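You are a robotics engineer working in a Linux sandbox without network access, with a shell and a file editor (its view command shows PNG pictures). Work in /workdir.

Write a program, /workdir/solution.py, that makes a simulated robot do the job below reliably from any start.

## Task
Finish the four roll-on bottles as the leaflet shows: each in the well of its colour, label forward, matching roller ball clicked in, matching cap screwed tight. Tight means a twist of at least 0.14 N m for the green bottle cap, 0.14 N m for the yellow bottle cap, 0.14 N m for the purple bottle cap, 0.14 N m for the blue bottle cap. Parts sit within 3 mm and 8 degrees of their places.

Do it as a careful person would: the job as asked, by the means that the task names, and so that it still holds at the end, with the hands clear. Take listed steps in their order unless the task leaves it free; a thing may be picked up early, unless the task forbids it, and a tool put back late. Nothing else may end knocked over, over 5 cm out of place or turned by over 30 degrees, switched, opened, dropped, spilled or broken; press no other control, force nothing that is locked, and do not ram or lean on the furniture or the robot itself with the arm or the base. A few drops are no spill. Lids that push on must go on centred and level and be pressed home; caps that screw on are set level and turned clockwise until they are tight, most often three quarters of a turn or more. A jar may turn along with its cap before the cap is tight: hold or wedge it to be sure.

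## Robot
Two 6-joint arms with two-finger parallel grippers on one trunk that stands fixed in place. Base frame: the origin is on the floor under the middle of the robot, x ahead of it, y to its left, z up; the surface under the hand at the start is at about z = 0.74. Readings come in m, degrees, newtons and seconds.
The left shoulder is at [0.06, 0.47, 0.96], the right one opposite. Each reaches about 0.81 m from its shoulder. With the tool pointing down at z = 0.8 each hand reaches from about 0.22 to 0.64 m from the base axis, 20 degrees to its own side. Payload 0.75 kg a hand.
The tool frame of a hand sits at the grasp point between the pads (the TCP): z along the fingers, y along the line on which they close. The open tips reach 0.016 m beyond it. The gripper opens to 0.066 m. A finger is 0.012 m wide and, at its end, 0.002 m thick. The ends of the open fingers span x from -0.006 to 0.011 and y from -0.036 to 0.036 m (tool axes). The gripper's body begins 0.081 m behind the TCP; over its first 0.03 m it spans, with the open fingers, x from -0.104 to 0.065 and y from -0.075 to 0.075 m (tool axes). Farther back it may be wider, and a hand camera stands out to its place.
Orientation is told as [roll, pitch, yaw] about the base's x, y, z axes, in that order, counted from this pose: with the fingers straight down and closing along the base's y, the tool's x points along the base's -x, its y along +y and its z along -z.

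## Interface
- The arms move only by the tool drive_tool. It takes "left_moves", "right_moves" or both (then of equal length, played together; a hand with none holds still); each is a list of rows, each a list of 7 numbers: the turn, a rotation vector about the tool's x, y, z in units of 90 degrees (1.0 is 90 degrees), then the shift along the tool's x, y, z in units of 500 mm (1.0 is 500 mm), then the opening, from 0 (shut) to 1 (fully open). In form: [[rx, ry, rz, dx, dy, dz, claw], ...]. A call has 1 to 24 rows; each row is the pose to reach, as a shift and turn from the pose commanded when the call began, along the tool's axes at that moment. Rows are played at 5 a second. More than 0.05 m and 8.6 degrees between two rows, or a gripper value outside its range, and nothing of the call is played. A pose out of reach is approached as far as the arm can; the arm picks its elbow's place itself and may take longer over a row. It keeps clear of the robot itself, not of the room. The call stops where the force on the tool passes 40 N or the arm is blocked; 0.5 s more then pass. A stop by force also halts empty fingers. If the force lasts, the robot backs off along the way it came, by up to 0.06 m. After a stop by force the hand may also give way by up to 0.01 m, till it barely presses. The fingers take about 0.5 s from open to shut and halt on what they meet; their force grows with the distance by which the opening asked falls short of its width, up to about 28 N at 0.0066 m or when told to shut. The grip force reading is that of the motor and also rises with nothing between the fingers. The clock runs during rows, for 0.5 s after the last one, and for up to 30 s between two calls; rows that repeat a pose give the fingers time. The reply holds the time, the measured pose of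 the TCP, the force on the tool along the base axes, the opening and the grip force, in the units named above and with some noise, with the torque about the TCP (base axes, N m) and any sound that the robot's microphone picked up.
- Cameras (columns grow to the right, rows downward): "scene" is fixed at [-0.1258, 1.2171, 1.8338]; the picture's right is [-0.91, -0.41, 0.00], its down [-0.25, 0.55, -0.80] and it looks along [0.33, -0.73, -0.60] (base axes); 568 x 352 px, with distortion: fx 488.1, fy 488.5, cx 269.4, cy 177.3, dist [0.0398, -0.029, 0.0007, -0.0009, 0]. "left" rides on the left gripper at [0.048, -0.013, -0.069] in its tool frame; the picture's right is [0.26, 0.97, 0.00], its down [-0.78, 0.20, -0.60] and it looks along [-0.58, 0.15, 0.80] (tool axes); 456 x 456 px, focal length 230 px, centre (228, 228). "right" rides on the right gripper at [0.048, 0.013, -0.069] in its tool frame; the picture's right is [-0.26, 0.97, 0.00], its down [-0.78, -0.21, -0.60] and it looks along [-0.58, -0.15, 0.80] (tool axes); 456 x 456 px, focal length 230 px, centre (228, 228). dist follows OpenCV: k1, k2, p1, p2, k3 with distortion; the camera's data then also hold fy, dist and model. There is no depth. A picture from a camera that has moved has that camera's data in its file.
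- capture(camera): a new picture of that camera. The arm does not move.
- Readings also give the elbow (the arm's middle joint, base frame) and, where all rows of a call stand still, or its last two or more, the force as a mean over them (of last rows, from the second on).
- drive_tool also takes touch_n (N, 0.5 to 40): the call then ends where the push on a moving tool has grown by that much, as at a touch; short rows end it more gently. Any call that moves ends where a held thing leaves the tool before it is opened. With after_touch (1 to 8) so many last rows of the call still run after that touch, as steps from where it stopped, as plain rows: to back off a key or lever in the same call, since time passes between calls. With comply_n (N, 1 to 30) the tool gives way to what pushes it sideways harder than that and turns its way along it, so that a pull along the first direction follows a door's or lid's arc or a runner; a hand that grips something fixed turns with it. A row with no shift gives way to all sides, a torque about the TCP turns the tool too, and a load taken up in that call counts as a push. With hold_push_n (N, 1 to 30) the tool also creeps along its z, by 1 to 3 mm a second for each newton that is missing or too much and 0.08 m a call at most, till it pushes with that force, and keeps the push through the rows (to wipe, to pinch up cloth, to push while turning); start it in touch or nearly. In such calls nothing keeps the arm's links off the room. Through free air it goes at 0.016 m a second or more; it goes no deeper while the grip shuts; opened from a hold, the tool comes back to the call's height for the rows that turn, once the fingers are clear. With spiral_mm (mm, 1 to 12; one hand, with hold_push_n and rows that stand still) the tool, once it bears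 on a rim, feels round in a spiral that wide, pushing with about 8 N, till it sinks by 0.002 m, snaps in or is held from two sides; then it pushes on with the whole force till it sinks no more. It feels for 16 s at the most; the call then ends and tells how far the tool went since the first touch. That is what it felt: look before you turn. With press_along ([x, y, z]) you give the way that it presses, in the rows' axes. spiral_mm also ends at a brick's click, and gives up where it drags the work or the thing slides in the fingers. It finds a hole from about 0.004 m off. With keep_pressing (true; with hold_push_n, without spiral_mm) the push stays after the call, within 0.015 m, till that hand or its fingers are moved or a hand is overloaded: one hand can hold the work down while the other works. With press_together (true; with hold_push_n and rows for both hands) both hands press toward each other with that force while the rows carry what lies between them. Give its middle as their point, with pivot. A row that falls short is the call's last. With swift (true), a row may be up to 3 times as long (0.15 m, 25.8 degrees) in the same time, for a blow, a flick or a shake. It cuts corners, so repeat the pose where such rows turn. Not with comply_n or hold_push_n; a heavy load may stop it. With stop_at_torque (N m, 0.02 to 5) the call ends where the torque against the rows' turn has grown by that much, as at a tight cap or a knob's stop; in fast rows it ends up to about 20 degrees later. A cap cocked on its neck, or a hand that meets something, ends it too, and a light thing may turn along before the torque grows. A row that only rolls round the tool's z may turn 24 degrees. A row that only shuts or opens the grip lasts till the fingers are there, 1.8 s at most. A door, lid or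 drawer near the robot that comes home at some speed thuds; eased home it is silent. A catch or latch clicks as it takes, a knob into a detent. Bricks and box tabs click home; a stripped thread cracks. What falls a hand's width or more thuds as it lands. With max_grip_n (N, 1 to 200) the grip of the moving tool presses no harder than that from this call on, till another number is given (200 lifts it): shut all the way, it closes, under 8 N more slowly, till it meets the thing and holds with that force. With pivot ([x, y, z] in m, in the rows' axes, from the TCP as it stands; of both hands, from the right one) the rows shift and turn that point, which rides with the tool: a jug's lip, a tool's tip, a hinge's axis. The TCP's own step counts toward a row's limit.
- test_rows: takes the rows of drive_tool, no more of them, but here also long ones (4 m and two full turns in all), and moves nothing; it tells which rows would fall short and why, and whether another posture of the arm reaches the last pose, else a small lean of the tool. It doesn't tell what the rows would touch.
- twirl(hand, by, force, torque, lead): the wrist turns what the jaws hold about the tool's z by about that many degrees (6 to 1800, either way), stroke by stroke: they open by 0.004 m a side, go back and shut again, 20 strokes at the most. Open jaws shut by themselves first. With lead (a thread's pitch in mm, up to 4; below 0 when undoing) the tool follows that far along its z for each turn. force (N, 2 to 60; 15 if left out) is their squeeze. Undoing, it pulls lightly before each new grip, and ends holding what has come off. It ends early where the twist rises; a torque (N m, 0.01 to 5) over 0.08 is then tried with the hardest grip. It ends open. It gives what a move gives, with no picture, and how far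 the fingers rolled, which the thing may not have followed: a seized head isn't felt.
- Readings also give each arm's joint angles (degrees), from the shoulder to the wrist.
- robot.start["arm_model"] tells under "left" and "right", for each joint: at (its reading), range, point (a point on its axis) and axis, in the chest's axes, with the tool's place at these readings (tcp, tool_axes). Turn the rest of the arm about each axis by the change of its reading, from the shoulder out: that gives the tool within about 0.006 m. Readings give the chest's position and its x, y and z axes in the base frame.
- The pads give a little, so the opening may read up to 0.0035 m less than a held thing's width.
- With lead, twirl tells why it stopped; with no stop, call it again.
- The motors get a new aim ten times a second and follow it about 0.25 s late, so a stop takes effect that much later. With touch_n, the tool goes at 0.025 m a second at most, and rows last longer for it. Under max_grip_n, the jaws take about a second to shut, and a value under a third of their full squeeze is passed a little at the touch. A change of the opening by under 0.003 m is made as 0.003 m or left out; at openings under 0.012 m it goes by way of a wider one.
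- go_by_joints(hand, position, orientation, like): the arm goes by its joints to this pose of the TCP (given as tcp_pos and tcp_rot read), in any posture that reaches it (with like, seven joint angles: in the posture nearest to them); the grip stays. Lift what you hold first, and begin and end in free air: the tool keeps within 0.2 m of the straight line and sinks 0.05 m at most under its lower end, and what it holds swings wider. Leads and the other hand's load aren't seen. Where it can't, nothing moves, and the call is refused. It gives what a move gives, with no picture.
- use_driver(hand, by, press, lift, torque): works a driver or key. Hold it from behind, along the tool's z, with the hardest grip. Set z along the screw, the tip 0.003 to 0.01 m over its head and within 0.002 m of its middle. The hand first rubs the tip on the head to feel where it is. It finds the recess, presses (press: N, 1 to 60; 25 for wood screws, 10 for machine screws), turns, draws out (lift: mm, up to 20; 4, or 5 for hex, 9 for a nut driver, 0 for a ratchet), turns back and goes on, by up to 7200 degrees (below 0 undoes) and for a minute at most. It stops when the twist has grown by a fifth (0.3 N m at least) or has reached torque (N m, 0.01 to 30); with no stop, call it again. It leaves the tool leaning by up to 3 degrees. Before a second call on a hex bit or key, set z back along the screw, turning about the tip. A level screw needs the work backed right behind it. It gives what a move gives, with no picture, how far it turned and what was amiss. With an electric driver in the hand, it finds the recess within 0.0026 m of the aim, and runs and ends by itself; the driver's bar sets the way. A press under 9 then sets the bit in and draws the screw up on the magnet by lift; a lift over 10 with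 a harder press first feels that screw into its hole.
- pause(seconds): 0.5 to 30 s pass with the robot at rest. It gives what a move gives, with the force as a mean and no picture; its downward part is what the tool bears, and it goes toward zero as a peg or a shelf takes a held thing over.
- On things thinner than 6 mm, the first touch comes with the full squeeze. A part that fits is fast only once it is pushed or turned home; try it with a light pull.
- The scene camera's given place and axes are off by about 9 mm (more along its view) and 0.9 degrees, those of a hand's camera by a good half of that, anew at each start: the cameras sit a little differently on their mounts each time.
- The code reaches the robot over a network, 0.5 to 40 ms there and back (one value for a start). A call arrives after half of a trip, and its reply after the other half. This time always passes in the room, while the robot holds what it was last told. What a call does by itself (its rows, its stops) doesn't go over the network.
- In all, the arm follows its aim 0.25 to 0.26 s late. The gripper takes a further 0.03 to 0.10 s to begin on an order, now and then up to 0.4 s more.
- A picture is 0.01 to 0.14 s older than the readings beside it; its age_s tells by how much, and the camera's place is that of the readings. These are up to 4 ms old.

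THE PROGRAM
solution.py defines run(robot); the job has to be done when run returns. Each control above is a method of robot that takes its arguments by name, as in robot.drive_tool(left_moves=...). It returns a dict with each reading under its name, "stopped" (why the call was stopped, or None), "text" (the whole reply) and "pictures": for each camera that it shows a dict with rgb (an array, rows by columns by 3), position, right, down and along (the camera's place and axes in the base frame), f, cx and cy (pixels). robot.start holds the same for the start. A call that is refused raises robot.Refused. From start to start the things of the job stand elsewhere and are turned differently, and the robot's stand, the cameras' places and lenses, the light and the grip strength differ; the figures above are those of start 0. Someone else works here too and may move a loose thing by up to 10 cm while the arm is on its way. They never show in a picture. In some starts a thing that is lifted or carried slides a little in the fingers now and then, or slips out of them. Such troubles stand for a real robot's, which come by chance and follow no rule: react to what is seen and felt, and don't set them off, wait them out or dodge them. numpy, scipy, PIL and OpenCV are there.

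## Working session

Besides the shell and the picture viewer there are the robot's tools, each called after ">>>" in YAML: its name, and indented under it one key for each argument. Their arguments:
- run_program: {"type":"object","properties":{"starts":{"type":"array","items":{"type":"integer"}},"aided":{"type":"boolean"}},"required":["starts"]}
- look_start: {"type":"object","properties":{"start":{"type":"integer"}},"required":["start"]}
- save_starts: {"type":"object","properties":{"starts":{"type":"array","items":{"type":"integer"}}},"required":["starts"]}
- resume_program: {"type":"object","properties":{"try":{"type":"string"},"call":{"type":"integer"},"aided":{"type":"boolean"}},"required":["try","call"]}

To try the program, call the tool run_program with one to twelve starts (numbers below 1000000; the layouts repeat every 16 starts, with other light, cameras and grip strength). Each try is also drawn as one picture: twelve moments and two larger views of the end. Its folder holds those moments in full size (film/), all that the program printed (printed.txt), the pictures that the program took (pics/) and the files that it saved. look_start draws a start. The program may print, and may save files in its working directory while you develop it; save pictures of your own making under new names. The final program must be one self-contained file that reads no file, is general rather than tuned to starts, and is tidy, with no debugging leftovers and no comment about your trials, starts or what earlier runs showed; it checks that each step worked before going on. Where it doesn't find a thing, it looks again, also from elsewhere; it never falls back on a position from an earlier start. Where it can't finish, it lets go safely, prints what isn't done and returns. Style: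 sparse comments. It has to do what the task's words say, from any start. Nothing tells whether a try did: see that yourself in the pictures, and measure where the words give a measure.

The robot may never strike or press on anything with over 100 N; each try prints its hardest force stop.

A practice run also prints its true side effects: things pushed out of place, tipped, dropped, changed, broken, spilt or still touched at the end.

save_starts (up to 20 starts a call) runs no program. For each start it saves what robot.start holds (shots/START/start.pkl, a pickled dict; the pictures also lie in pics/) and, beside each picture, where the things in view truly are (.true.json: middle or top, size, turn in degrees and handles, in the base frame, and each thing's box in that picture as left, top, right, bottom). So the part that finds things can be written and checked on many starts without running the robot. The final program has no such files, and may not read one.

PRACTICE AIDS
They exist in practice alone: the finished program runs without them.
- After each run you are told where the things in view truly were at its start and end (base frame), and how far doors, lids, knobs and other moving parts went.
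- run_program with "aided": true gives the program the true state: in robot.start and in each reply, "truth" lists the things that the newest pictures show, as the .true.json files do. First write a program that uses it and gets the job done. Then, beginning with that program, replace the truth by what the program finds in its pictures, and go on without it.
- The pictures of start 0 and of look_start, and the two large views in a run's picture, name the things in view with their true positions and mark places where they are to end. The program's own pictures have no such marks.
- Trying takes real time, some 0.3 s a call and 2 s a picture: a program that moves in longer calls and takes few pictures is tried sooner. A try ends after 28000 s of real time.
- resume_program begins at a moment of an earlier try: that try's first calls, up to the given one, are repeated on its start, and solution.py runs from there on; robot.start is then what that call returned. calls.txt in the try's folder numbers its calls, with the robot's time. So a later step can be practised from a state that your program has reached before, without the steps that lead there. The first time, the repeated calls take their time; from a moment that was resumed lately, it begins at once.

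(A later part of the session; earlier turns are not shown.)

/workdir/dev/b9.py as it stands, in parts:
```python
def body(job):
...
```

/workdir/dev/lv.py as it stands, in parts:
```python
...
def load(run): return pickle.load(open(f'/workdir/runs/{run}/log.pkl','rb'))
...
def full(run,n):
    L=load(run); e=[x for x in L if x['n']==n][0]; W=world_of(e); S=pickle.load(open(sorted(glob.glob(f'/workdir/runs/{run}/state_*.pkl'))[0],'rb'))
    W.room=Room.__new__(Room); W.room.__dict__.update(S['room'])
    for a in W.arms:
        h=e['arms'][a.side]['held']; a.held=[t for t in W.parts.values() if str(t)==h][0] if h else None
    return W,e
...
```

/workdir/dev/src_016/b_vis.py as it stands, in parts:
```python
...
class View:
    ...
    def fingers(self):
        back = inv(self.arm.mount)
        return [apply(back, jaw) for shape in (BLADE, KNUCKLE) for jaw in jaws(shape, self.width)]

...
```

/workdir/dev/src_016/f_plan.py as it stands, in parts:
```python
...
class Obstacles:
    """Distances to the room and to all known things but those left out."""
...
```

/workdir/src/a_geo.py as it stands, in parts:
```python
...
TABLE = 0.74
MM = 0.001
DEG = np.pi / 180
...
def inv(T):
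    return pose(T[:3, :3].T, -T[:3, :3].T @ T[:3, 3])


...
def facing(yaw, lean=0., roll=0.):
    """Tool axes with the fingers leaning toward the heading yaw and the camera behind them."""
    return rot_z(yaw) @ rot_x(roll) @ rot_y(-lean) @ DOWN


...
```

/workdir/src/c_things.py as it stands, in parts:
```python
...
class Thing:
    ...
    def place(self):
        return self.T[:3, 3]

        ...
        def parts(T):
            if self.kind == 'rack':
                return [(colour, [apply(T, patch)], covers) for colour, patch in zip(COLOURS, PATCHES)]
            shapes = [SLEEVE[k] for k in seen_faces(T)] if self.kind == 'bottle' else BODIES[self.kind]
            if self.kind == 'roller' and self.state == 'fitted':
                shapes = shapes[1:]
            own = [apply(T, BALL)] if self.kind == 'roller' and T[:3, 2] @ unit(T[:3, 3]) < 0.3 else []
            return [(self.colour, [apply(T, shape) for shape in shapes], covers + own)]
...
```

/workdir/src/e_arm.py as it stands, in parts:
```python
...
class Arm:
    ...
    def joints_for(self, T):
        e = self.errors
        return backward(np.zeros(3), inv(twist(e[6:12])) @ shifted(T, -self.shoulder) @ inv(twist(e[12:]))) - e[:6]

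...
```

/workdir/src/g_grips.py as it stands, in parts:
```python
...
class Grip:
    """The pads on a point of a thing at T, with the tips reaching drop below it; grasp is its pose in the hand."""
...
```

```bash
cd /workdir; cat src/g_grips.py src/h_hands.py; cat dev/b9.py dev/mk.py
```

```text
# ---------------------------------------------------------------- choosing grips

PAD = 3 * MM
TIPS = np.array([[-1.5, 1, 14.3], [8.1, 2, 16]]) * MM
WIDER_TO_TAKE, WIDER_TO_LEAVE = 13 * MM, 9 * MM
SEAT_HEIGHTS = {'roller': BOTTLE_HEIGHT + 3.67, 'cap': BOTTLE_HEIGHT + 6}


class Grip:
    """The pads on a point of a thing at T, with the tips reaching drop below it; grasp is its pose in the hand."""

    def __init__(self, T, point, R, drop, width, cost, family=None):
        self.tips = np.vstack(jaws(TIPS, width + WIDER_TO_TAKE))
        crossing = (((self.tips - [PAD, 0, 0]) @ -R[2]).max() - drop) / -R[2, 2]
        self.grasp = inv(pose(R, point - R @ [PAD, 0, crossing])) @ T
        self.T, self.width, self.family = T, width, family
        self.cost = cost + 3 * ramp(crossing, 9.5 * MM, 13.5 * MM) if crossing < 13.5 * MM else np.inf


def grips(thing):
    """The ways to take a loose thing; those of a family seat it alike, those of none cannot seat it."""
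    kind, T, width, leans = thing.kind, thing.T, WIDTHS[thing.kind], range(-50, 51, 5)
    point = apply(T, UP * MM * (44 if kind == 'bottle' else 6))
    if thing.lying:
        drop = point[2] - TABLE - (1.5 if kind == 'roller' else 2.5) * MM
        found = [Grip(T, point, facing(thing.yaw + k * np.pi, lean * DEG, roll * DEG), drop, width,
                      2 * ramp(abs(lean), 35, 60) + abs(roll) / 20, (k, lean) if kind != 'bottle' else None)
                 for k in range(2) for lean in leans for roll in (0, -10, 10, -20, 20)]
        if kind == 'roller':
            found += [Grip(T, thing.place, facing(thing.yaw + k * np.pi / 2, lean * DEG), drop, 23 * MM, 2.5)
                      for k in (1, 3) for lean in leans]
    elif kind == 'bottle':
        found = [Grip(T, point, facing(thing.yaw + k * np.pi / 2, lean * DEG), 14 * MM, width,
                      ramp(abs(lean), 20, 60) + 2 * ramp(lean, 0, -15), (k, lean))
                 for k in range(4) for lean in range(-50, 61, 5)]
    else:
        upright = T[2, 2] > 0
        found = [Grip(pose(rot_z(yaw) @ rot_x(0 if upright else np.pi), thing.place), point if upright else thing.place,
                      facing(yaw, lean * DEG), (7 if kind == 'roller' else 9) * MM, width,
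                      2 * ramp(abs(lean), 35, 60), (0, lean) if upright else None)
                 for yaw in np.arange(0, 360, 30) * DEG for lean in leans[::2]]
    return [grip for grip in found if grip.cost < np.inf]


def well(world, colour):
    return world.rack.T @ pose(None, np.array([(COLOURS.index(colour) - 1.5) * PITCH, WELL_Y, WELL_FLOOR]) * MM)


def seats(world, thing):
    """The poses in which the thing may end."""
    if thing.kind == 'bottle':
        return [well(world, thing.colour)]
    top = world.parts['bottle', thing.colour].place + SEAT_HEIGHTS[thing.kind] * MM * UP
    return [pose(rot_z(spin), top) for spin in np.arange(0, 360, 10) * DEG]


def above_seat(world, thing):
    return Obstacles(world, [world.parts[kind, thing.colour] for kind in ('bottle', 'roller', thing.kind)
                             if thing.kind != 'bottle' or kind == 'bottle'])


def seating(world, thing, arm, grasp, obstacles):
    """The cost and the pose of the thing's best seat when it is held so."""
    targets, back = seats(world, thing), inv(grasp)
    lean = np.arccos(-(targets[0] @ back)[2, 2])
    if lean > 88 * DEG:
        return np.inf, None
    cost, target = cheapest(targets, lambda T: posture_cost(arm, T @ back),
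                            lambda T: obstacles.cost(T @ back, WIDTHS[thing.kind] + WIDER_TO_LEAVE))
    return cost + 1.5 * ramp(lean, 50 * DEG, 75 * DEG) + 4 * ramp(lean, 72 * DEG, 82 * DEG), target


def free_spots(world, obstacles):
    """Places on the table, among those of the parts, where a thing may be put down for a new grip."""
    hull = cv2.convexHull(world.room.places.astype(np.float32))
    spots = []
    for x, y in itertools.product(np.arange(0.28, 0.52, 0.02), np.arange(-0.3, 0.31, 0.02)):
        if cv2.pointPolygonTest(hull, (x, y), True) > 0.015:
            free = obstacles.distance(np.array([[x, y, TABLE + 0.01]]))
            if free > 0.032:
                spots.append((min(free, 0.065), np.array([x, y])))
    chosen = []
    for _, spot in sorted(spots, key=lambda s: abs(s[1][0] - 0.38) * 0.1 + abs(s[1][1]) * 0.03 - s[0]):
        if all(norm(spot - other) > 0.06 for other in chosen):
            chosen.append(spot)
    return chosen[:10]


class Planner:
    """Finds which arm takes a thing with which grip, and where it puts it."""

    def __init__(self, world, thing):
        self.world, self.thing = world, thing
        self.around = Obstacles(world, [thing])
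        self.ways = list(itertools.product(world.arms, grips(thing)))
        self.takes = np.array([self.taking(arm, grip, grip.T) for arm, grip in self.ways])
        self.later = list(itertools.product(world.arms, grips(Thing(thing.kind, T=resting(thing.kind, 0, 0, 0)))))

    def taking(self, arm, grip, T):
        tool = T @ inv(grip.grasp)
        cost = grip.cost + posture_cost(arm, tool) if apply(tool, grip.tips)[:, 2].min() > TABLE else np.inf
        return cost + self.around.cost(tool, grip.width + WIDER_TO_TAKE) if cost < np.inf else cost

    def seatings(self, ways):
        costs, above = {}, above_seat(self.world, self.thing)
        for arm, grip in ways:
            if grip.family and (arm, grip.family) not in costs:
                costs[arm, grip.family] = seating(self.world, self.thing, arm, grip.grasp, above)[0]
        costs = np.array([costs.get((arm, grip.family), np.inf) for arm, grip in ways])
        return np.where(costs > 5, np.inf, costs)

    def choose(self, detour):
        """(arm, grip, spot): the spot is None if the grip takes the thing to its seat; detour is a spot's cost."""
        costs = self.takes + self.seatings(self.ways)
        best = (costs.min(), (*self.ways[int(np.argmin(costs))], None))
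        if best[0] > detour:
            best = min(best, self.by_way_of_spot(self.seatings(self.later), detour, best[0]), key=lambda o: o[0])
        if best[0] == np.inf:
            raise Trouble(f'no way to reach the {self.thing}')
        return best[1]

    def by_way_of_spot(self, ends, detour, limit):
        def unlike(ways, costs):
            kept = []
            for k in np.argsort(costs + [0.01 * grip.cost for _, grip in ways]):
                arm, grip = ways[k]
                if costs[k] < np.inf and all(arm is not a or norm(untwist(grip.grasp @ inv(g.grasp))[3:]) > 24 * DEG
                                             for _, a, g in kept):
                    kept.append((costs[k], arm, grip))
            return kept[:10]

        def best(options, T, limit):
            found = (limit, None)
            for cost, arm, grip in options:
                if cost + grip.cost < found[0]:
                    found = min(found, (cost + self.taking(arm, grip, T), (arm, grip)), key=lambda o: o[0])
            return found

        firsts, seconds, choice = unlike(self.ways, self.takes), unlike(self.later, ends), None
        for spot in free_spots(self.world, self.around):
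            for yaw in np.arange(0, 360, 20) * DEG:
                T = resting(self.thing.kind, *spot, yaw)
                second, way = best(seconds, T, limit - detour)
                if way:
                    first, way = best(firsts, T, 2 * (limit - detour - second))
                if way:
                    limit, choice = detour + first / 2 + second, (*way, T)
        return limit if choice else np.inf, choice


def boxed_in(world, thing):
    """Whether the thing would be hard to take once the bottles stand in the rack."""
    bottles = [world.parts['bottle', colour] for colour in COLOURS]
    now = [bottle.T for bottle in bottles]
    for bottle in bottles:
        bottle.T = shifted(well(world, bottle.colour), 0.015 * UP)
    later = Planner(world, thing).takes.min()
    for bottle, T in zip(bottles, now):
        bottle.T = T
    return later > 3 and later > Planner(world, thing).takes.min() + 1


def turning_pose(cap, yaw, lean):
    R = facing(yaw, lean)
    return pose(R, cap.place + 8.5 * MM * UP - R @ [PAD, 0, 5 * MM])


def stroke(world, cap):
    """The arm, the lean and the hand's first and last heading for the best clockwise stroke on a cap."""
    obstacles, best = above_seat(world, cap), (0, None)
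    for arm, lean in itertools.product(world.arms, np.radians([0, 10, 20, 30, 40, -10, -20, -30, -40])):
        run = []
        for yaw in heading(cap.place - arm.shoulder) + (lean < 0) * np.pi + np.arange(150, -151, -10) * DEG:
            T = turning_pose(cap, yaw, lean)
            cost, joints = posture_cost(arm, T, 0.025), arm.joints_for(T)
            cost += obstacles.cost(T, WIDTHS['cap'] + WIDER_TO_TAKE) if cost < 3 else 0
            if cost < 3 and (not run or abs(joints - run[-1][2]).max() < 25 * DEG):
                run = run[-16:] + [(yaw, cost, joints)]
            else:
                run = []
            if len(run) > 3:
                score = (len(run) - 1) / (1 + abs(lean) / (10 * DEG)) / (1 + np.mean([cost for _, cost, _ in run]))
                if score > best[0]:
                    best = (score, (arm, lean, run[0][0], yaw))
    if best[1] is None:
        raise Trouble(f'no room to turn the {cap}')
    return best[1]


# ---------------------------------------------------------------- looking, taking and putting down

SURVEY = ((0.30, 0.28, 0.94, 0, -10), (0.43, 0.29, 0.93, 10, 10), (0.47, 0.30, 0.92, 50, 20), (0.41, 0.13, 0.93, 80, 0),
          (0.30, 0.12, 0.93, 95, 10), (0.43, 0.08, 0.93, 0, 15), (0.36, 0.12, 0.93, 0, 50), (0.29, 0.04, 0.94, 0, 0),
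          (0.42, 0.22, 0.93, -90, 10), (0.47, 0.20, 0.93, -100, 45), (0.47, 0.22, 0.93, -165, -10))
IN_HAND = np.array([0.3 * MM, 0.3 * MM, 0.3 * MM, 0.7 * DEG, 0.4 * DEG, 0.7 * DEG])
SLID = np.array([4 * MM, 0.5 * MM, 4 * MM, 1 * DEG, 0.7 * DEG, 1 * DEG])
SWUNG = np.array([4 * MM, 0.5 * MM, 4 * MM, 3 * DEG, 12 * DEG, 3 * DEG])


class Hands:
    def __init__(self, robot):
        self.robot = robot
        self.arms = [Arm(robot, side) for side in SIDES]
        self.world, self.busy = World(self.arms), None

    def rest_pose(self, arm):
        return pose(DOWN, [0.27, 0.45 * SIDES[arm.side], 1.02])

    def survey(self):
        """Pictures the table from all round, and finds from that the things and the arms' own errors."""
        self.park()
        world, views = self.world, []
        for arm in self.arms:
            arm.regain_step(arm.joints_for(self.rest_pose(arm)))
        for arm in self.arms:
            sign, own = SIDES[arm.side], []
            for x, y, z, yaw, lean in SURVEY:
                T = pose(facing(yaw * sign * DEG, lean * DEG), [x, y * sign, z])
                arm.follow(joint_line(arm, arm.goal, arm.joints_for(T)), rest=2)
                own.append(arm.look())
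            arm.follow(joint_line(arm, arm.goal, arm.joints_for(self.rest_pose(arm))))
            arm.mount, _ = find_mount(own, arm.side)
            views += own
        world.rough_calibration(views)
        world.discover(views, [world.rack, *world.parts.values()])
        world.calibrate(views)
        for thing, view in itertools.product(world.known(), views):
            world.read_clues(view, thing)
        world.room = Room(world, views)
        return views

    def travel(self, arm, T, without=()):
        """Takes the hand to T through free air, after the other hand has made room."""
        if self.busy not in (None, arm):
            self.park()
        self.busy = arm
        legs = route(arm, Obstacles(self.world, without), T)
        if not arm.in_step:
            if len(legs) > 1:
                arm.follow(legs.pop(0), 0.03)
            arm.regain_step()
        arm.trim = np.zeros(6)
        arm.follow([joints for leg in legs for joints in leg + leg[-1:] * 2], rest=0)
        if abs(arm.joints - arm.goal).max() > 3 * DEG:
            arm.regain_step()

    def park(self):
        if self.busy:
            self.travel(self.busy, self.rest_pose(self.busy))
            self.busy = None

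    def look_at(self, spot, wish, distance):
        arm, T = viewpoint(self.arms, Obstacles(self.world), spot, wish, distance, self.busy)
        if not arm.held:
            arm.opening = OPEN
        self.travel(arm, T)
        return arm.look()

    def refit(self, view, thing, search=6 * MM):
        """Measures a thing on the table anew; returns its pose as this picture has it, or None."""
        for reach in (0, search):
            fit = self.world.fit(view, thing, spread=CLOSE_UP, search=reach)
            if fit and fit.good > 0.6 and fit.seen > 40:
                thing.T = slid(thing.T, fit.pose)
                self.world.read_clues(view, thing, fit)
                return pose(thing.T[:3, :3], fit.pose[:3, 3])

    def find(self, thing, views=()):
        """Searches for a thing, from its last known place outward."""
        last = np.array([0.42, 0.]) if thing.T is None else thing.place[:2]
        spots = sorted(itertools.product((0.3, 0.44, 0.58), np.linspace(-0.32, 0.32, 5)), key=lambda spot: norm(spot - last))
        thing.state, views = 'lost', list(views)
        for spot in [None, last, *spots]:
            if spot is not None:
                try:
                    views.append(self.look_at(np.append(spot, TABLE), lambda eye: 3 * (1 - eye[2]), 0.21))
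                except Trouble:
                    continue
            self.world.discover(views[-4:], [thing], 0.6, (0, 1))
            if thing.state == 'loose':
                for view in views:
                    self.world.read_clues(view, thing)
                return
        raise Trouble(f'the {thing} cannot be found')

    def examine(self, thing):
        """Looks until it is sure where a bottle's label or a cap's open end is."""
        tried = []
        for _ in range(6):
            if certainty(thing) >= 1:
                return
            if thing.kind == 'bottle':
                sides, spot = [thing.T[:3, :3] @ rot_z((k - 1) * np.pi / 2)[:, 0] for k in range(4)], thing.place + 0.03 * UP
                odds = np.exp(2 * sum(thing.clues, np.zeros(4)))
            else:
                sides, spot, odds = [thing.T[:3, 2], -thing.T[:3, 2]], thing.place, np.ones(2)
            others = Obstacles(self.world, [thing])

            def wish(eye):
                gain = odds @ ramp(np.array(sides) @ eye, 0.25, 0.5 if thing.kind == 'bottle' else 0.75) / odds.max()
                hidden = others.distance(spot + np.outer(np.arange(0.02, 0.12, 0.01), eye)) < 0.008
                return 5 * (2 - gain) + 5 * hidden + 3 * sum(eye @ old > 0.9 for old in tried)

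            view = self.look_at(spot, wish, 0.125)
            tried.append(unit(view.camera[:3, 3] - spot))
            if self.refit(view, thing) is None:
                self.find(thing, [view])
        if certainty(thing) <= 0:
            raise Trouble(f'cannot tell which way the {thing} faces')

    def feel_in_hand(self, arm, view):
        """Measures how the held thing sits in the fingers; returns whether it was seen there."""
        thing, tool = arm.held, view.tool
        fits = [self.world.fit(view, thing, tool @ arm.grasp, spread, reach, tool[:3, :3], (1, 0, 1))
                for spread, reach in ((IN_HAND, 0), (SLID, 9 * MM), (SWUNG, 9 * MM))]
        scores = [fit.good - 0.1 * k if fit and fit.seen > 30 else 0 for k, fit in enumerate(fits)]
        if max(scores) > 0.5:
            thing.T = fits[int(np.argmax(scores))].pose
            arm.grasp = inv(tool) @ thing.T
        return max(scores) > 0.5

    def take(self, arm, thing, grip):
        if arm.held:
            raise Trouble(f'the {arm.held} is still in the hand')
        arm.opening, arm.taken_from, thing.T = OPEN, grip.T, grip.T
        above = shifted(grip.T @ inv(grip.grasp), 0.05 * UP)
        self.travel(arm, above)
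        view = arm.look()
        seen = self.refit(view, thing)
        if seen is None:
            self.find(thing, [view])
        if norm(untwist(inv(grip.T) @ thing.T)[3:]) > 12 * DEG or seen is None and norm(thing.place - grip.T[:3, 3]) > 3 * MM:
            raise Changed(f'the {thing} has moved')
        visible = seen is not None
        if not visible:
            seen = thing.T
            self.travel(arm, above)
        arm.opening = grip.width + WIDER_TO_TAKE
        tool = seen @ inv(grip.grasp)
        arm.move(shifted(tool, 0.022 * UP), learn=0.6)
        view = arm.look()
        fit = self.world.fit(view, thing, seen, CLOSE_UP)
        if visible and fit and fit.shown > 60 and fit.good < 0.4:
            arm.move(above)
            self.find(thing, [view])
            raise Changed(f'the {thing} has moved')
        arm.move(shifted(tool, 0.008 * UP), 0.05, learn=0.6)
        arm.move(tool, 0.04)
        arm.open_to(0, 1, max_grip_n=200)
        if not grip.width - 5 * MM < arm.width < grip.width + 4 * MM:
            arm.open_to(grip.width + WIDER_TO_TAKE)
            arm.move(shifted(tool, 0.05 * UP))
            raise Changed(f'the fingers missed the {thing}')
        missed_by = (inv(arm.tool) @ seen - grip.grasp)[:3, 3]
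        arm.held, arm.grasp, thing.state = thing, shifted(grip.grasp, missed_by * [1, 0, 1]), 'held'
        arm.move(shifted(tool, 0.04 * UP))
        self.feel_in_hand(arm, arm.look())

    def let_go(self, arm, rise=0.05):
        thing, tool = arm.held, arm.tool
        thing.T = tool @ arm.grasp
        thing.state, arm.held, arm.grasp = 'loose', None, None
        arm.open_to(arm.width + 2 * MM + WIDER_TO_LEAVE, 1)
        arm.move(shifted(tool, rise * UP))

    def put_down(self, arm, spot):
        thing = arm.held
        self.travel(arm, shifted(spot @ inv(arm.grasp), 0.04 * UP))
        self.feel_in_hand(arm, arm.look())
        tool = spot @ inv(arm.grasp)
        tool = shifted(tool, max(0, TABLE + MM - apply(tool, np.vstack(jaws(TIPS, arm.width)))[:, 2].min()) * UP)
        arm.move(shifted(tool, 0.012 * UP), learn=0.6)
        arm.move(shifted(tool, -0.001 * UP), 0.04)
        self.let_go(arm)
        thing.T = slid(spot, thing.T)

    def put_aside(self, arm):
        """Puts the held thing down wherever there is room."""
        thing = arm.held
        around, back = Obstacles(self.world, [thing]), inv(arm.grasp)
        spots = [resting(thing.kind, *spot, yaw, stance) for spot in free_spots(self.world, around)
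                 for yaw in np.arange(0, 360, 20) * DEG for stance in (0, 1)]
        _, spot = cheapest(spots, lambda T: posture_cost(arm, T @ back) + 4 * (abs(T[2, 2] - spots[0][2, 2]) > 0.5),
                           lambda T: around.cost(T @ back, arm.width + WIDER_TO_LEAVE), 200)
        self.put_down(arm, arm.taken_from if spot is None else spot)

    def finish(self):
        """Sets down what the hands still hold, and takes them clear."""
        for arm in self.arms:
            if arm.held:
                self.busy = arm
                drop = apply(arm.tool @ arm.grasp, np.vstack(BODIES[arm.held.kind]))[:, 2].min() - TABLE
                with contextlib.suppress(Stopped):
                    arm.follow(arm.line(arm.tool, shifted(arm.tool, -drop * UP)), touch_n=10)
                self.let_go(arm)
        self.park()

    def fetch(self, thing):
        """Takes the thing so that it can be seated, by way of the table if need be; returns the arm."""
        detour = 2.5
        for _ in range(8):
            if thing.state == 'held':
                return next(arm for arm in self.arms if arm.held is thing)
            if thing.state == 'lost':
                self.find(thing)
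            self.examine(thing)
            arm, grip, spot = Planner(self.world, thing).choose(detour)
            try:
                self.take(arm, thing, grip)
                if spot is None:
                    return arm
                self.put_down(arm, spot)
                detour += 2
            except Changed as change:
                print(change)
        raise Trouble(f'no good grip on the {thing}')



def body(job):
    for name in ('find_all','set_bottle','set_roller','set_cap','make_room'):
        def wrap_(f,name=name):
            def g(*a):
                r=f(*a); mark(job,name+' '+' '.join(map(str,a))); return r
            return g
        setattr(job,name,wrap_(getattr(job,name)))
    if RESUME:
        job.find_all=job.make_room=lambda:None
        for name in ('set_bottle','set_roller','set_cap'):
            def wrap2(f,done=[t for t in job.world.parts.values() if t.state=='fitted']): return lambda t: None if t in done else f(t)
            setattr(job,name,wrap2(getattr(job,name)))
    print('undone',[str(t) for t in job.work()])
import sys,glob,base64,zlib
# mk.py body.py [state.pkl]
s=''.join(open(f).read() for f in sorted(glob.glob('/workdir/src/[a-x]_*.py')))+open('/workdir/dev/z_dev.py').read()+open(sys.argv[1]).read()
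if len(sys.argv)>2: s+='\nimport base64,zlib\nRESUME=zlib.decompress(base64.b64decode(%r))\n'%base64.b64encode(zlib.compress(open(sys.argv[2],'rb').read()))
else: s+='\nRESUME=None\n'
s+='def run(robot): dev(robot,body,RESUME)\n'
open('/workdir/solution.py','w').write(s); compile(s,'solution.py','exec')
```

```bash
cd /workdir; cat dev/z_dev.py; cat dev/t35.py; cat dev/lv.py; ls runs/019_start43; grep -v '^\[#' runs/019_start43/printed.txt | cut -c1-200 | head -60
```

```text
# ---- dev only
import pickle, time, sys, traceback, os, copy
class Spy:
    def __init__(s,robot): s.r=robot; s.n=0; s.start=robot.start; s.Refused=robot.Refused; s.log=[]; s.truth={}; s.job=None; s.note(robot.start)
    def note(s,r):
        for t in r.get('truth') or []: s.truth[t['name']]=t
    def __getattr__(s,name):
        f=getattr(s.r,name)
        def call(**k):
            s.n+=1; fr=[f'{x.name}:{x.lineno}' for x in traceback.extract_stack()[:-1] if 'solution' in x.filename or x.filename==__file__][1:]
            try: r=f(**k)
            except s.Refused as e:
                print('REFUSED',s.n,name,e); s.n-=1; raise
            s.note(r); e=dict(n=s.n,name=name,args=k,stack=fr,reply={a:b for a,b in r.items() if a not in('pictures',)})
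            if name=='capture':
                e['pic']={a:b for a,b in r['pictures'][k['camera']].items() if a!='rgb'}
            if s.job is not None:
                e['things']={str(t):(t.state,t.T) for t in [s.job.world.rack,*s.job.world.parts.values()]}
                e['arms']={a.side:dict(goal=a.goal,grasp=a.grasp,held=str(a.held) if a.held else None,width=a.width,trim=a.trim,joints=a.joints,errors=a.errors,mount=a.mount,told=a.told_mount,way=a.way) for a in s.job.arms}
            s.log.append(e)
            if r.get('stopped') and 'torque' not in r['stopped']: print('[#%d %s]'%(s.n,r['stopped'][8:70]),end=' ')
            if VERBOSE: print('   #%d'%s.n,name,fr[-3:],'|',' ; '.join(l for l in r['text'].split('\n') if not l.startswith(('left_','right_','chest','time_s','left joints','right joints'))))
            return r
        return call
VERBOSE=False
def _state(o): return {k:v for k,v in o.__dict__.items() if k not in('robot','reply')}
def freeze(job):
    W=job.world; th=[W.rack,*W.parts.values()]
    return dict(arms=[{**_state(a),'held':th.index(a.held) if a.held else None} for a in job.arms],things=[dict(t.__dict__) for t in th],room=dict(W.room.__dict__),
                job={k:(job.arms.index(v) if k=='busy' and v else v) for k,v in job.__dict__.items() if k not in('robot','arms','world') and not callable(v)})
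def thaw(S,robot,cls):
    job=cls.__new__(cls); job.robot=robot; job.arms=[Arm.__new__(Arm) for _ in 'lr']; W=job.world=World(job.arms); th=[W.rack,*W.parts.values()]
    for t,d in zip(th,S['things']): t.__dict__.update(d)
    for a,d in zip(job.arms,S['arms']): a.__dict__.update(d); a.robot=robot; a.sounds=''; a.held=None if d['held'] is None else th[d['held']]
    W.room=Room.__new__(Room); W.room.__dict__.update(S['room']); job.__dict__.update(S['job']); job.busy=None if S['job']['busy'] is None else job.arms[S['job']['busy']]
    return job
def mark(job,tag):
    s=job.robot; print('=%s %d'%(''.join(w[0] for w in tag.split()[1:]) or tag.strip(),s.n),end=' ')
    pickle.dump(dict(freeze(job),n=s.n),open('state_%d.pkl'%s.n,'wb'))
def dev(robot,body,resume=None):
    s=Spy(robot); np.set_printoptions(precision=1,suppress=True,linewidth=200)
    try:
        if resume:
            S=pickle.loads(resume); s.n=S['n']; job=thaw(S,s,Job)
        else: job=Job(s)
        s.job=job; body(job)
    except Exception: traceback.print_exc(file=sys.stdout)
    finally: pickle.dump(s.log,open('log.pkl','wb'))
def tr(job,name):
    t=job.robot.truth.get(name); return t and (t['centre'],t['yaw'],t['tilt'],t['foot_top_z'])
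def show(job,arm,tag,ref):
    T=arm.tool@arm.grasp if arm.held else arm.tool
    print(tag,'#%d'%job.robot.n,'d',(T[:3,3]-ref[:3,3])/MM,'r',Rotation.from_matrix(T[:3,:3]@ref[:3,:3].T).as_rotvec()/DEG,'F',arm.force,'T',(arm.torque*100).round(),'w %.1f'%(arm.width/MM))
exec(open('/workdir/dev/lv.py').read().split("if __name__")[0])
np.set_printoptions(precision=3)
W,e=full(sys.argv[1],int(sys.argv[2])); t=W.parts[sys.argv[3],sys.argv[4]]
print(t.place,t.yaw/DEG,[(T[:3,3],h) for T,h in W.room.boxes])
P=Planner(W,t); rows=[]
for (arm,g),c in zip(P.ways,P.takes):
    tool=g.T@inv(g.grasp); pc=posture_cost(arm,tool); q=arm.joints_for(tool)/DEG
    if q[2]>22: rows.append((pc,arm.side,g.family,round(g.cost,1),q.round(),(arm.joints_for(shifted(tool,.05*UP))/DEG).round(),round(P.around.body(tool)/MM,1),round(P.around.fingers(tool,g.width+WIDER_TO_TAKE)/MM,1),c))
for r in sorted(rows,key=lambda r:r[0])[:14]: print(*r)
print(len(rows))
# lv.py run from to [p]  : lists calls; with p draws the pictures
exec(open('/workdir/dev/off.py').read())
import os
class LA(Arm):
    def __init__(s,side,d): s.side=side; s.shoulder=np.array([.06,.47*SIDES[side],.96]); s.errors=d['errors']; s.mount=d['mount']; s.told_mount=d['told']; s.grasp=d['grasp']; s.held=None; s.sounds=''; s.goal=d['goal']; s.width=d['width']; s.joints=d['joints']
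def load(run): return pickle.load(open(f'/workdir/runs/{run}/log.pkl','rb'))
_F={}
def picfile(run,e):
    if run not in _F:
        fs=sorted(glob.glob(f"/workdir/runs/{run}/pics/*_*.png"),key=lambda f:int(os.path.basename(f).split('_')[0])); caps=[x['n'] for x in load(run) if x['name']=='capture']; _F[run]=dict(zip(caps,fs[len(fs)-len(caps):]))
    return _F[run][e['n']]
def view_of(run,e,later=None):
    s=e['args']['camera']; a=LA(s,(later or e)['arms'][s]); p=dict(e['pic'],rgb=cv2.imread(picfile(run,e))[...,::-1])
    return View(p,a,backward(a.shoulder,camera_pose(p)@inv(a.told_mount)),e['arms'][s]['width'])
def world_of(e,arms=None):
    W=World(arms or [LA(s,e['arms'][s]) for s in SIDES])
    for t in [W.rack,*W.parts.values()]: t.state,t.T=e['things'][str(t)]
    return W
def side_of(e): return e['args'].get('hand') or e['args'].get('camera') or ('left' if 'left_moves' in e['args'] else 'right')
def overlay(run,e,nxt,k=2):
    v=view_of(run,e); W=world_of(nxt); im=None; d=nxt['arms'][v.arm.side]
    for t in W.known():
        T=v.tool@d['grasp'] if d['held']==str(t) else t.T
        sh=PATCHES if t.kind=='rack' else BODIES[t.kind]
        im=draw(v,[apply(inv(v.camera)@T,s) for s in sh],(255,0,0) if t.state!='held' else (0,255,255),im,k)
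    return im[::-1,::-1]
def full(run,n):
    L=load(run); e=[x for x in L if x['n']==n][0]; W=world_of(e); S=pickle.load(open(sorted(glob.glob(f'/workdir/runs/{run}/state_*.pkl'))[0],'rb'))
    W.room=Room.__new__(Room); W.room.__dict__.update(S['room'])
    for a in W.arms:
        h=e['arms'][a.side]['held']; a.held=[t for t in W.parts.values() if str(t)==h][0] if h else None
    return W,e
if __name__=='__main__':
    run=sys.argv[1]; L=load(run); a,b=int(sys.argv[2]),int(sys.argv[3]); ims=[]; lab=[]; np.set_printoptions(precision=1)
    for i,e in enumerate(L):
        if not a<=e['n']<=b: continue
        s=side_of(e); r=e['reply']; st='/'.join(x.split(':')[0] for x in e['stack'][2:] if not x.startswith(('play','follow','call','work','g:','attempt','body')))
        if e['name']=='capture':
            if 'p' not in sys.argv[4:]: print(e['n'],'LOOK',s,st)
            else: ims.append(overlay(run,e,L[min(i+1,len(L)-1)])); lab.append('%d %s'%(e['n'],st[-40:]))
        elif 'p' not in sys.argv[4:]:
            A=LA(s,e['arms'][s]); A.note(r); G=A.tool_at(A.goal); T=A.tool
            print(e['n'],s[0],st[-44:],len(e['args'].get(s+'_moves',[])),'t%.0f'%r['time_s'],'p',(T[:3,3]-[0,0,TABLE])/MM,'err',(T-G)[:3,3]/MM,'%.1f'%(norm(untwist(inv(G)@T)[3:])/DEG),'F',A.force,'Tz %.2f'%A.torque[2],'w%.1f'%(A.width/MM),'g%.0f'%r[s+'_grasp_force'],r['stopped'] or '')
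    if ims:
        n=len(ims); cols=2 if n<=4 else 3 if n<=9 else 4 if n<=16 else 5
        montage(ims,cols,'/workdir/v/a.png',min(1,1800/cols/912),lab)
calls.txt
film
film.png
log.pkl
pics
printed.txt
solution.py
state_121.pkl
state_152.pkl
state_199.pkl
state_243.pkl
state_296.pkl
state_344.pkl
state_419.pkl
state_48.pkl
state_519.pkl
state_606.pkl
state_63.pkl
state_93.pkl
=find_all 48 =make_room 63 [#85 in row 10 (left hand): it sank and bears again, or is held fro] =gb 93 [#113 in row 10 (left hand): it sank and bears again, or is held fro] =yb 121 [#144 in row 10 (le
no way to reach the green roller
no way to reach the green roller
no way to reach the green roller
no way to reach the green roller
=yr 243 =pr 296 =br 344 =yc 419 =pc 519 =bc 606 undone ['green roller', 'green cap']
```

```bash
cd /workdir; python3 dev/t35.py 019_start43 200 roller green; python3 dev/lv.py 019_start43 48 63 | cut -c1-150; cat dev/t36.py
```

```text
[0.577 0.037 0.749] 97.46061530508587 [(array([0. , 0. , 0.6]), array([0.19 , 0.7  , 0.235])), (array([ 0.797, -0.423,  0.861]), array([0.075, 0.137, 0.14 ])), (array([0.797, 0.057, 0.861]), array([0.075, 0.218, 0.14 ]))]
0.5854891823115619 left (0, -40) 3.5 [-32.  61.  58. -43.  36. -94.] [-32.  56.  59. -39.  40. -99.] -3.1 -10.2 inf
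0.6048275424008491 left (0, -45) 4.1 [-31.  61.  60. -54.  36. -82.] [-31.  55.  62. -50.  38. -88.] -5.7 -11.7 inf
0.7087096685443265 left (0, -35) 2.9 [ -34.   62.   54.  -31.   39. -105.] [ -34.   56.   55.  -28.   43. -109.] -1.4 -6.4 inf
1.1194492494618082 left (0, -30) 2.7 [ -35.   63.   49.  -22.   43. -115.] [ -35.   58.   50.  -20.   48. -118.] -4.8 -5.4 inf
2.0907770729098525 left (0, -25) 2.4 [ -36.   65.   43.  -13.   49. -123.] [ -36.   60.   43.  -12.   54. -124.] -1.5 -5.8 inf
2.1409520064355365 left (1, 50) 3.0 [-29.  66.  52. -58.  46.  93.] [-29.  60.  54. -55.  48.  88.] -5.6 -9.3 inf
2.3093440070301603 left (1, 45) 2.5 [-30.  66.  49. -48.  47.  83.] [-30.  60.  50. -46.  50.  79.] -4.9 -6.6 inf
2.3619099198600555 left (0, -50) 1.2 [-29.  67.  52. -58.  46. -87.] [-29.  60.  54. -55.  48. -91.] -11.4 -12.1 inf
2.459926279652483 left (0, -45) 0.8 [-30.  67.  49. -49.  47. -96.] [ -30.   61.   51.  -46.   50. -100.] -2.2 -7.4 inf
2.920543986709734 left (1, 40) 2.0 [-31.  67.  44. -39.  50.  75.] [-31.  62.  45. -37.  53.  71.] -3.2 -4.6 inf
2.9771077521563316 left (0, -40) 0.4 [ -31.   67.   44.  -40.   50. -104.] [ -31.   62.   46.  -38.   53. -108.] -0.9 -6.6 inf
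inf left (0, -45) 4.1 [ -28.   73.   35.  -47.   60. -107.] [ -28.   67.   38.  -45.   62. -110.] 0.3 -2.2 inf
inf left (0, -40) 3.5 [ -29.   77.   25.  -39.   66. -116.] [ -29.   71.   28.  -38.   68. -118.] 1.6 0.2 inf
inf left (0, -35) 0.0 [ -32.   69.   39.  -32.   54. -113.] [ -32.   64.   40.  -30.   58. -115.] -0.2 -2.7 inf
26
48 r find_all/survey 24 t70 p [ 270.2 -450.6  279.9] err [ 0.1 -0.5 -0.1] 0.3 F [3.7 0.4 0.7] Tz 0.00 w66.0 g0 
49 r make_room/take/travel 18 t89 p [573.6 -63.9  70.7] err [-1.8  3.6  0.7] 0.1 F [-4.2 -4.6  1.9] Tz -0.02 w66.0 g0 
50 LOOK right make_room/take/look
51 r make_room/take/move 3 t90 p [573.5 -66.1  41.3] err [-1.4  1.2 -0.6] 0.2 F [0.5 1.3 1.2] Tz -0.02 w36.0 g0 
52 LOOK right make_room/take/look
53 r make_room/take/move 3 t91 p [575.2 -66.4  28. ] err [0.2 0.9 0.1] 0.1 F [-6.8 -4.7  2.3] Tz -0.06 w36.0 g0 
54 r make_room/take/move 3 t92 p [576.2 -66.7  21.6] err [1.2 0.6 1.7] 0.3 F [-2.8 -3.3  1.9] Tz 0.01 w36.0 g0 
55 r make_room/take/open_to 1 t93 p [577.1 -66.2  22.1] err [2.2 1.1 2.2] 0.7 F [-1.  -0.4  2.3] Tz 0.00 w21.9 g33 
56 r make_room/take/move 4 t94 p [575.6 -68.4  59.3] err [ 0.7 -1.1 -0.6] 0.2 F [ 4.4  4.3 -3.2] Tz -0.01 w21.9 g33 
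57 LOOK right make_room/take/look
58 r make_room/put_down/travel 19 t99 p [ 458.4 -120.7   60.7] err [-1.7 -0.3 -1. ] 0.2 F [-0.6  0.   2. ] Tz 0.10 w21.9 g33 
59 LOOK right make_room/put_down/look
60 r make_room/put_down/move 3 t100 p [ 460.1 -119.5   34. ] err [-0.1  1.   0.2] 0.2 F [-3.4 -1.8  2.3] Tz 0.08 w21.9 g33 
61 r make_room/put_down/move 3 t101 p [ 460.9 -119.3   24. ] err [0.7 1.1 3.3] 0.4 F [-1.7 -1.3  2.5] Tz 0.09 w21.9 g34 
62 r make_room/put_down/let_go/open_to 1 t102 p [ 461.4 -120.8   21.9] err [ 1.2 -0.3  1.1] 0.2 F [-2.9 -2.3  1.3] Tz 0.02 w32.7 g0 
63 r make_room/put_down/let_go/move 4 t104 p [ 462.  -120.9   74. ] err [ 0.9 -1.4 -0.1] 0.2 F [ 3.9  3.1 -2.3] Tz 0.06 w32.7 g0 
exec(open('/workdir/dev/lv.py').read().split("if __name__")[0])
ims=[]
for run in sys.argv[1:]:
    W,e=full(run,49); k=3
    im=np.where(W.room.gap[...,None]<0,[60,60,60],[230,230,230]).astype('u1'); im=cv2.resize(im,None,fx=k,fy=k,interpolation=cv2.INTER_NEAREST)
    px=lambda P: np.round(((P[:,:2]-MAP_CORNER)/CELL+.5)*k).astype(np.int32)[:,::-1].copy()
    for t in W.known(): cv2.polylines(im,[cv2.convexHull(px(apply(t.T,np.vstack(BODIES[t.kind]))))],True,(255,0,0))
    for T,h in W.room.boxes[1:]: cv2.polylines(im,[cv2.convexHull(px(apply(T,box(*[[-a,a] for a in h/MM]))))],True,(0,0,255))
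    ims.append(im[::-1,::-1].copy())
montage(ims,2,'v/a.png',1,sys.argv[1:])
```

View /workdir/runs/019_start43/film.png

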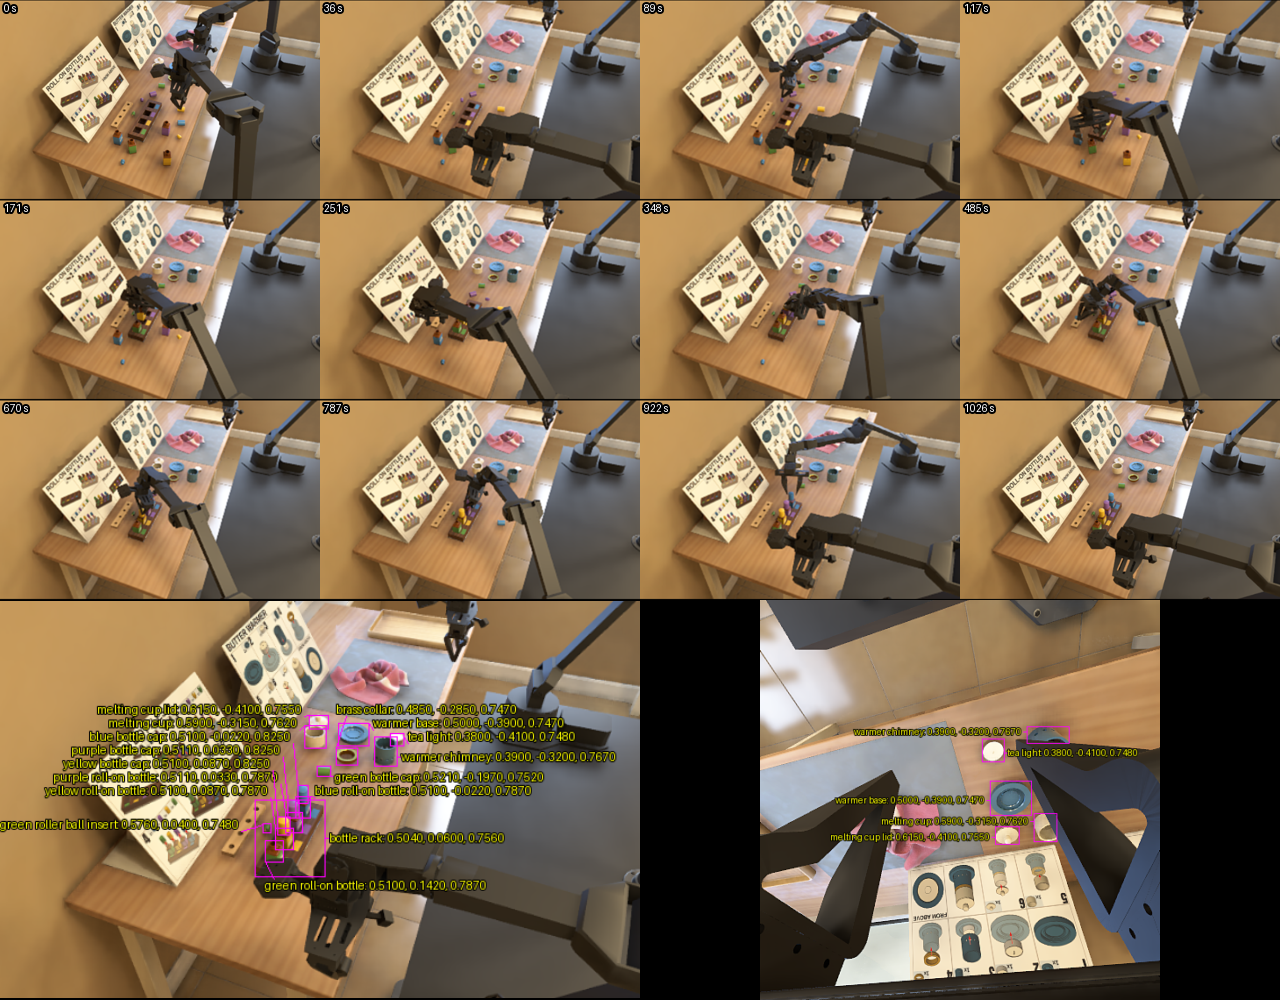

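```bash
cd /workdir; python3 dev/t35.py 019_start43 64 roller green; cat dev/t33.py; python3 dev/t36.py 019_start43
```

```text
[0.577 0.037 0.749] 97.46061530508587 [(array([0. , 0. , 0.6]), array([0.19 , 0.7  , 0.235])), (array([ 0.797, -0.423,  0.861]), array([0.075, 0.137, 0.14 ])), (array([0.797, 0.057, 0.861]), array([0.075, 0.218, 0.14 ]))]
0.5854891823115619 left (0, -40) 3.5 [-32.  61.  58. -43.  36. -94.] [-32.  56.  59. -39.  40. -99.] -9.3 -10.2 inf
0.6048275424008491 left (0, -45) 4.1 [-31.  61.  60. -54.  36. -82.] [-31.  55.  62. -50.  38. -88.] -6.9 -11.7 inf
0.7087096685443265 left (0, -35) 2.9 [ -34.   62.   54.  -31.   39. -105.] [ -34.   56.   55.  -28.   43. -109.] -5.2 -6.4 inf
1.1194492494618082 left (0, -30) 2.7 [ -35.   63.   49.  -22.   43. -115.] [ -35.   58.   50.  -20.   48. -118.] -3.9 -5.4 inf
2.0907770729098525 left (0, -25) 2.4 [ -36.   65.   43.  -13.   49. -123.] [ -36.   60.   43.  -12.   54. -124.] 5.3 -5.6 inf
2.1409520064355365 left (1, 50) 3.0 [-29.  66.  52. -58.  46.  93.] [-29.  60.  54. -55.  48.  88.] -5.6 -9.3 inf
2.3093440070301603 left (1, 45) 2.5 [-30.  66.  49. -48.  47.  83.] [-30.  60.  50. -46.  50.  79.] -4.9 -6.6 inf
2.3619099198600555 left (0, -50) 1.2 [-29.  67.  52. -58.  46. -87.] [-29.  60.  54. -55.  48. -91.] -11.4 -12.1 inf
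2.459926279652483 left (0, -45) 0.8 [-30.  67.  49. -49.  47. -96.] [ -30.   61.   51.  -46.   50. -100.] -4.5 -7.4 inf
2.920543986709734 left (1, 40) 2.0 [-31.  67.  44. -39.  50.  75.] [-31.  62.  45. -37.  53.  71.] -3.2 -4.6 inf
2.9771077521563316 left (0, -40) 0.4 [ -31.   67.   44.  -40.   50. -104.] [ -31.   62.   46.  -38.   53. -108.] -4.4 -6.6 inf
inf left (0, -45) 4.1 [ -28.   73.   35.  -47.   60. -107.] [ -28.   67.   38.  -45.   62. -110.] -5.8 -2.2 inf
inf left (0, -40) 3.5 [ -29.   77.   25.  -39.   66. -116.] [ -29.   71.   28.  -38.   68. -118.] -3.9 0.2 inf
inf left (0, -35) 0.0 [ -32.   69.   39.  -32.   54. -113.] [ -32.   64.   40.  -30.   58. -115.] -4.2 -2.7 inf
26
exec(open('/workdir/dev/lv.py').read().split("if __name__")[0])
np.set_printoptions(precision=1)
for st in map(int,sys.argv[1:]):
    W,V,TR=survey(st); t0=time.time()
    W.rough_calibration(V); W.discover(V,[W.rack,*W.parts.values()]); W.calibrate(V)
    for t,v in itertools.product(W.known(),V): W.read_clues(v,t)
    W.room=Room(W,V); out=[]
    for t in [W.rack,*W.parts.values()]:
        g=TR[tname(t)]
        out.append('LOST' if t.state=='lost' else '%.1f/%.0f%s'%(norm(t.place[:2]-g['centre'][:2])/MM,wrap(t.yaw/DEG-g['yaw'],180 if t.kind=='cap' else 360),'(%.1f)'%certainty(t) if has_look_alikes(t) else ''))
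    print(st,'%.0fs'%(time.time()-t0),*out)
    arms=[]
    for a in W.arms:
        a.__class__=type('A',(FakeArm,),dict(joints_for=Arm.joints_for))
    t0=time.time()
    for k in (('bottle','green'),('cap','blue')):
        t=W.parts[k]; arm,grip,spot=Planner(W,t).choose(2.5); print('  ',t,arm.side,grip.family,spot is not None,'%.1f'%(time.time()-t0))
        if k[0]=='bottle':
            for c in COLOURS: W.parts['bottle',c].T=well(W,c)
    c=W.parts['cap','blue']; x,y=c.place[:2]
    for name,T in (('up',resting('cap',x,y,0,1)),('inv',resting('cap',x,y,0,1)@pose(rot_x(np.pi)))):
        c.T=T; arm,grip,spot=Planner(W,c).choose(2.5); print('  ',name,arm.side,grip.family,spot is not None,'%.1f'%(time.time()-t0))
    b=W.parts['bottle','blue']; b.T=resting('bottle',.35,0,1,1)
    try: arm,grip,spot=Planner(W,b).choose(2.5); print('  lying',arm.side,grip.family,spot is not None,'%.1f'%(time.time()-t0))
    except Trouble as e: print(e)
    c.T=seats(W,c)[0]; a,l,y=stroke(W,c); print('  ',a.side,l/DEG,len(y),'%.1f'%(time.time()-t0))
```

View /workdir/v/a.png

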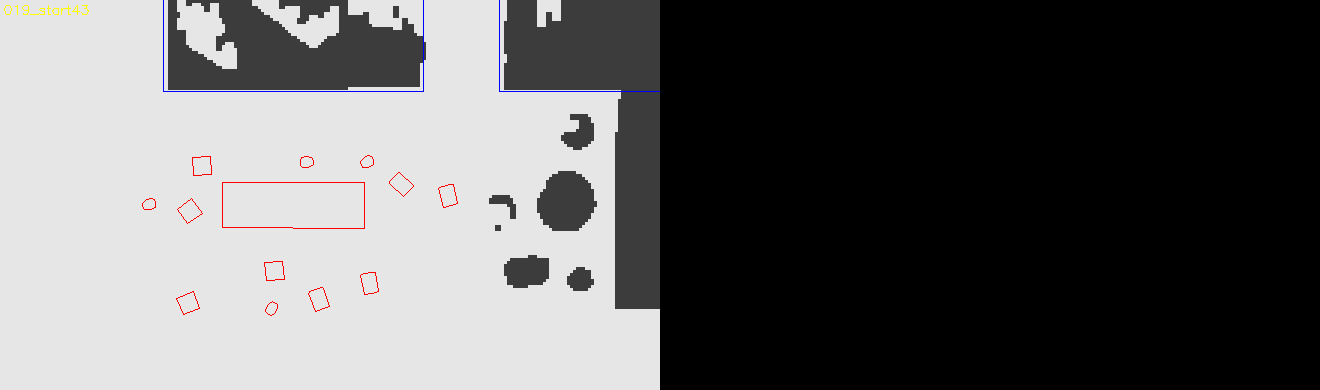

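```bash
cd /workdir; cat > dev/t43.py <<'E'
exec(open('/workdir/dev/lv.py').read().split("if __name__")[0])
np.set_printoptions(precision=0)
S=pickle.load(open(glob.glob('/workdir/shots/*/start.pkl')[0],'rb')); print([ (j['range']) for j in S['arm_model']['left']['joints']] if 'joints' in S['arm_model']['left'] else S['arm_model']['left'])
W,e=full('019_start43',64); t=W.parts['roller','green']; O=Obstacles(W,[t]); rows=[]
for arm in W.arms:
  for dy in range(0,360,15):
    for lean in range(-60,61,5):
      for roll in range(-30,31,10):
        g=Grip(t.T,t.place,facing(t.yaw+dy*DEG,lean*DEG,roll*DEG),t.place[2]-TABLE-1.5*MM,20*MM,0)
        tool=g.T@inv(g.grasp); q=arm.joints_for(tool)/DEG
        if q[2]>22 and g.cost<np.inf and q[4]>17:
            b,f=O.body(tool)/MM,O.fingers(tool,30*MM)/MM
            if min(b,f)>0: rows.append((q[1],arm.side,dy,lean,roll,q,round(b),round(f),round(g.cost,1)))
for r in sorted(rows,key=lambda r:r[0])[:40]: print(*r[1:])
E
python3 dev/t43.py
```

```text
{'at': [39.99, 5.09, 0.0, 80.03, -0.05, 95.76, 39.84], 'range': [[-175.0, 175.0], [-104.0, 70.0], [0.0, 0.0], [2.0, 178.0], [-175.0, 175.0], [-105.0, 126.0], [-175.0, 175.0]], 'point': [[0.06, 0.47, -0.0481], [0.06, 0.47, 0.0], [0.06, 0.47, 0.0], [0.1258, 0.4148, 0.2935], [0.2785, 0.2867, 0.3105], [0.3549, 0.2227, 0.319], [0.3537, 0.2238, 0.2143]], 'axis': [[0.0, 0.0, -1.0], [0.6426, 0.7662, 0.0], [0.0, 0.0, 0.0], [0.6426, 0.7662, 0.0], [-0.7634, 0.6403, -0.085], [0.6426, 0.7662, 0.0008], [0.0113, -0.0105, 0.9999]], 'slides': [False, False, False, False, False, False, False], 'tcp': [0.3527, 0.2248, 0.1193], 'tool_axes': [[-0.9999, 0.0016, 0.0105], [0.0017, 0.9999, 0.0105], [-0.0105, 0.0105, -0.9999]]}
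left 60 -25 10 [-40.  64.  46.  -0.  44. 163.] 23 0 1.8
left 75 -25 10 [-42.  65.  44.  11.  46. 139.] 21 1 1.8
left 255 30 0 [-46.  69.  37.  25.  53. -48.] 6 2 0.9
left 60 -20 10 [-39.  69.  34.  -2.  56. 164.] 32 2 1.5
left 75 -20 10 [-41.  69.  34.   6.  56. 144.] 29 4 1.5
left 15 -30 10 [ -33.   74.   27.  -26.   62. -137.] 8 0 2.0
```

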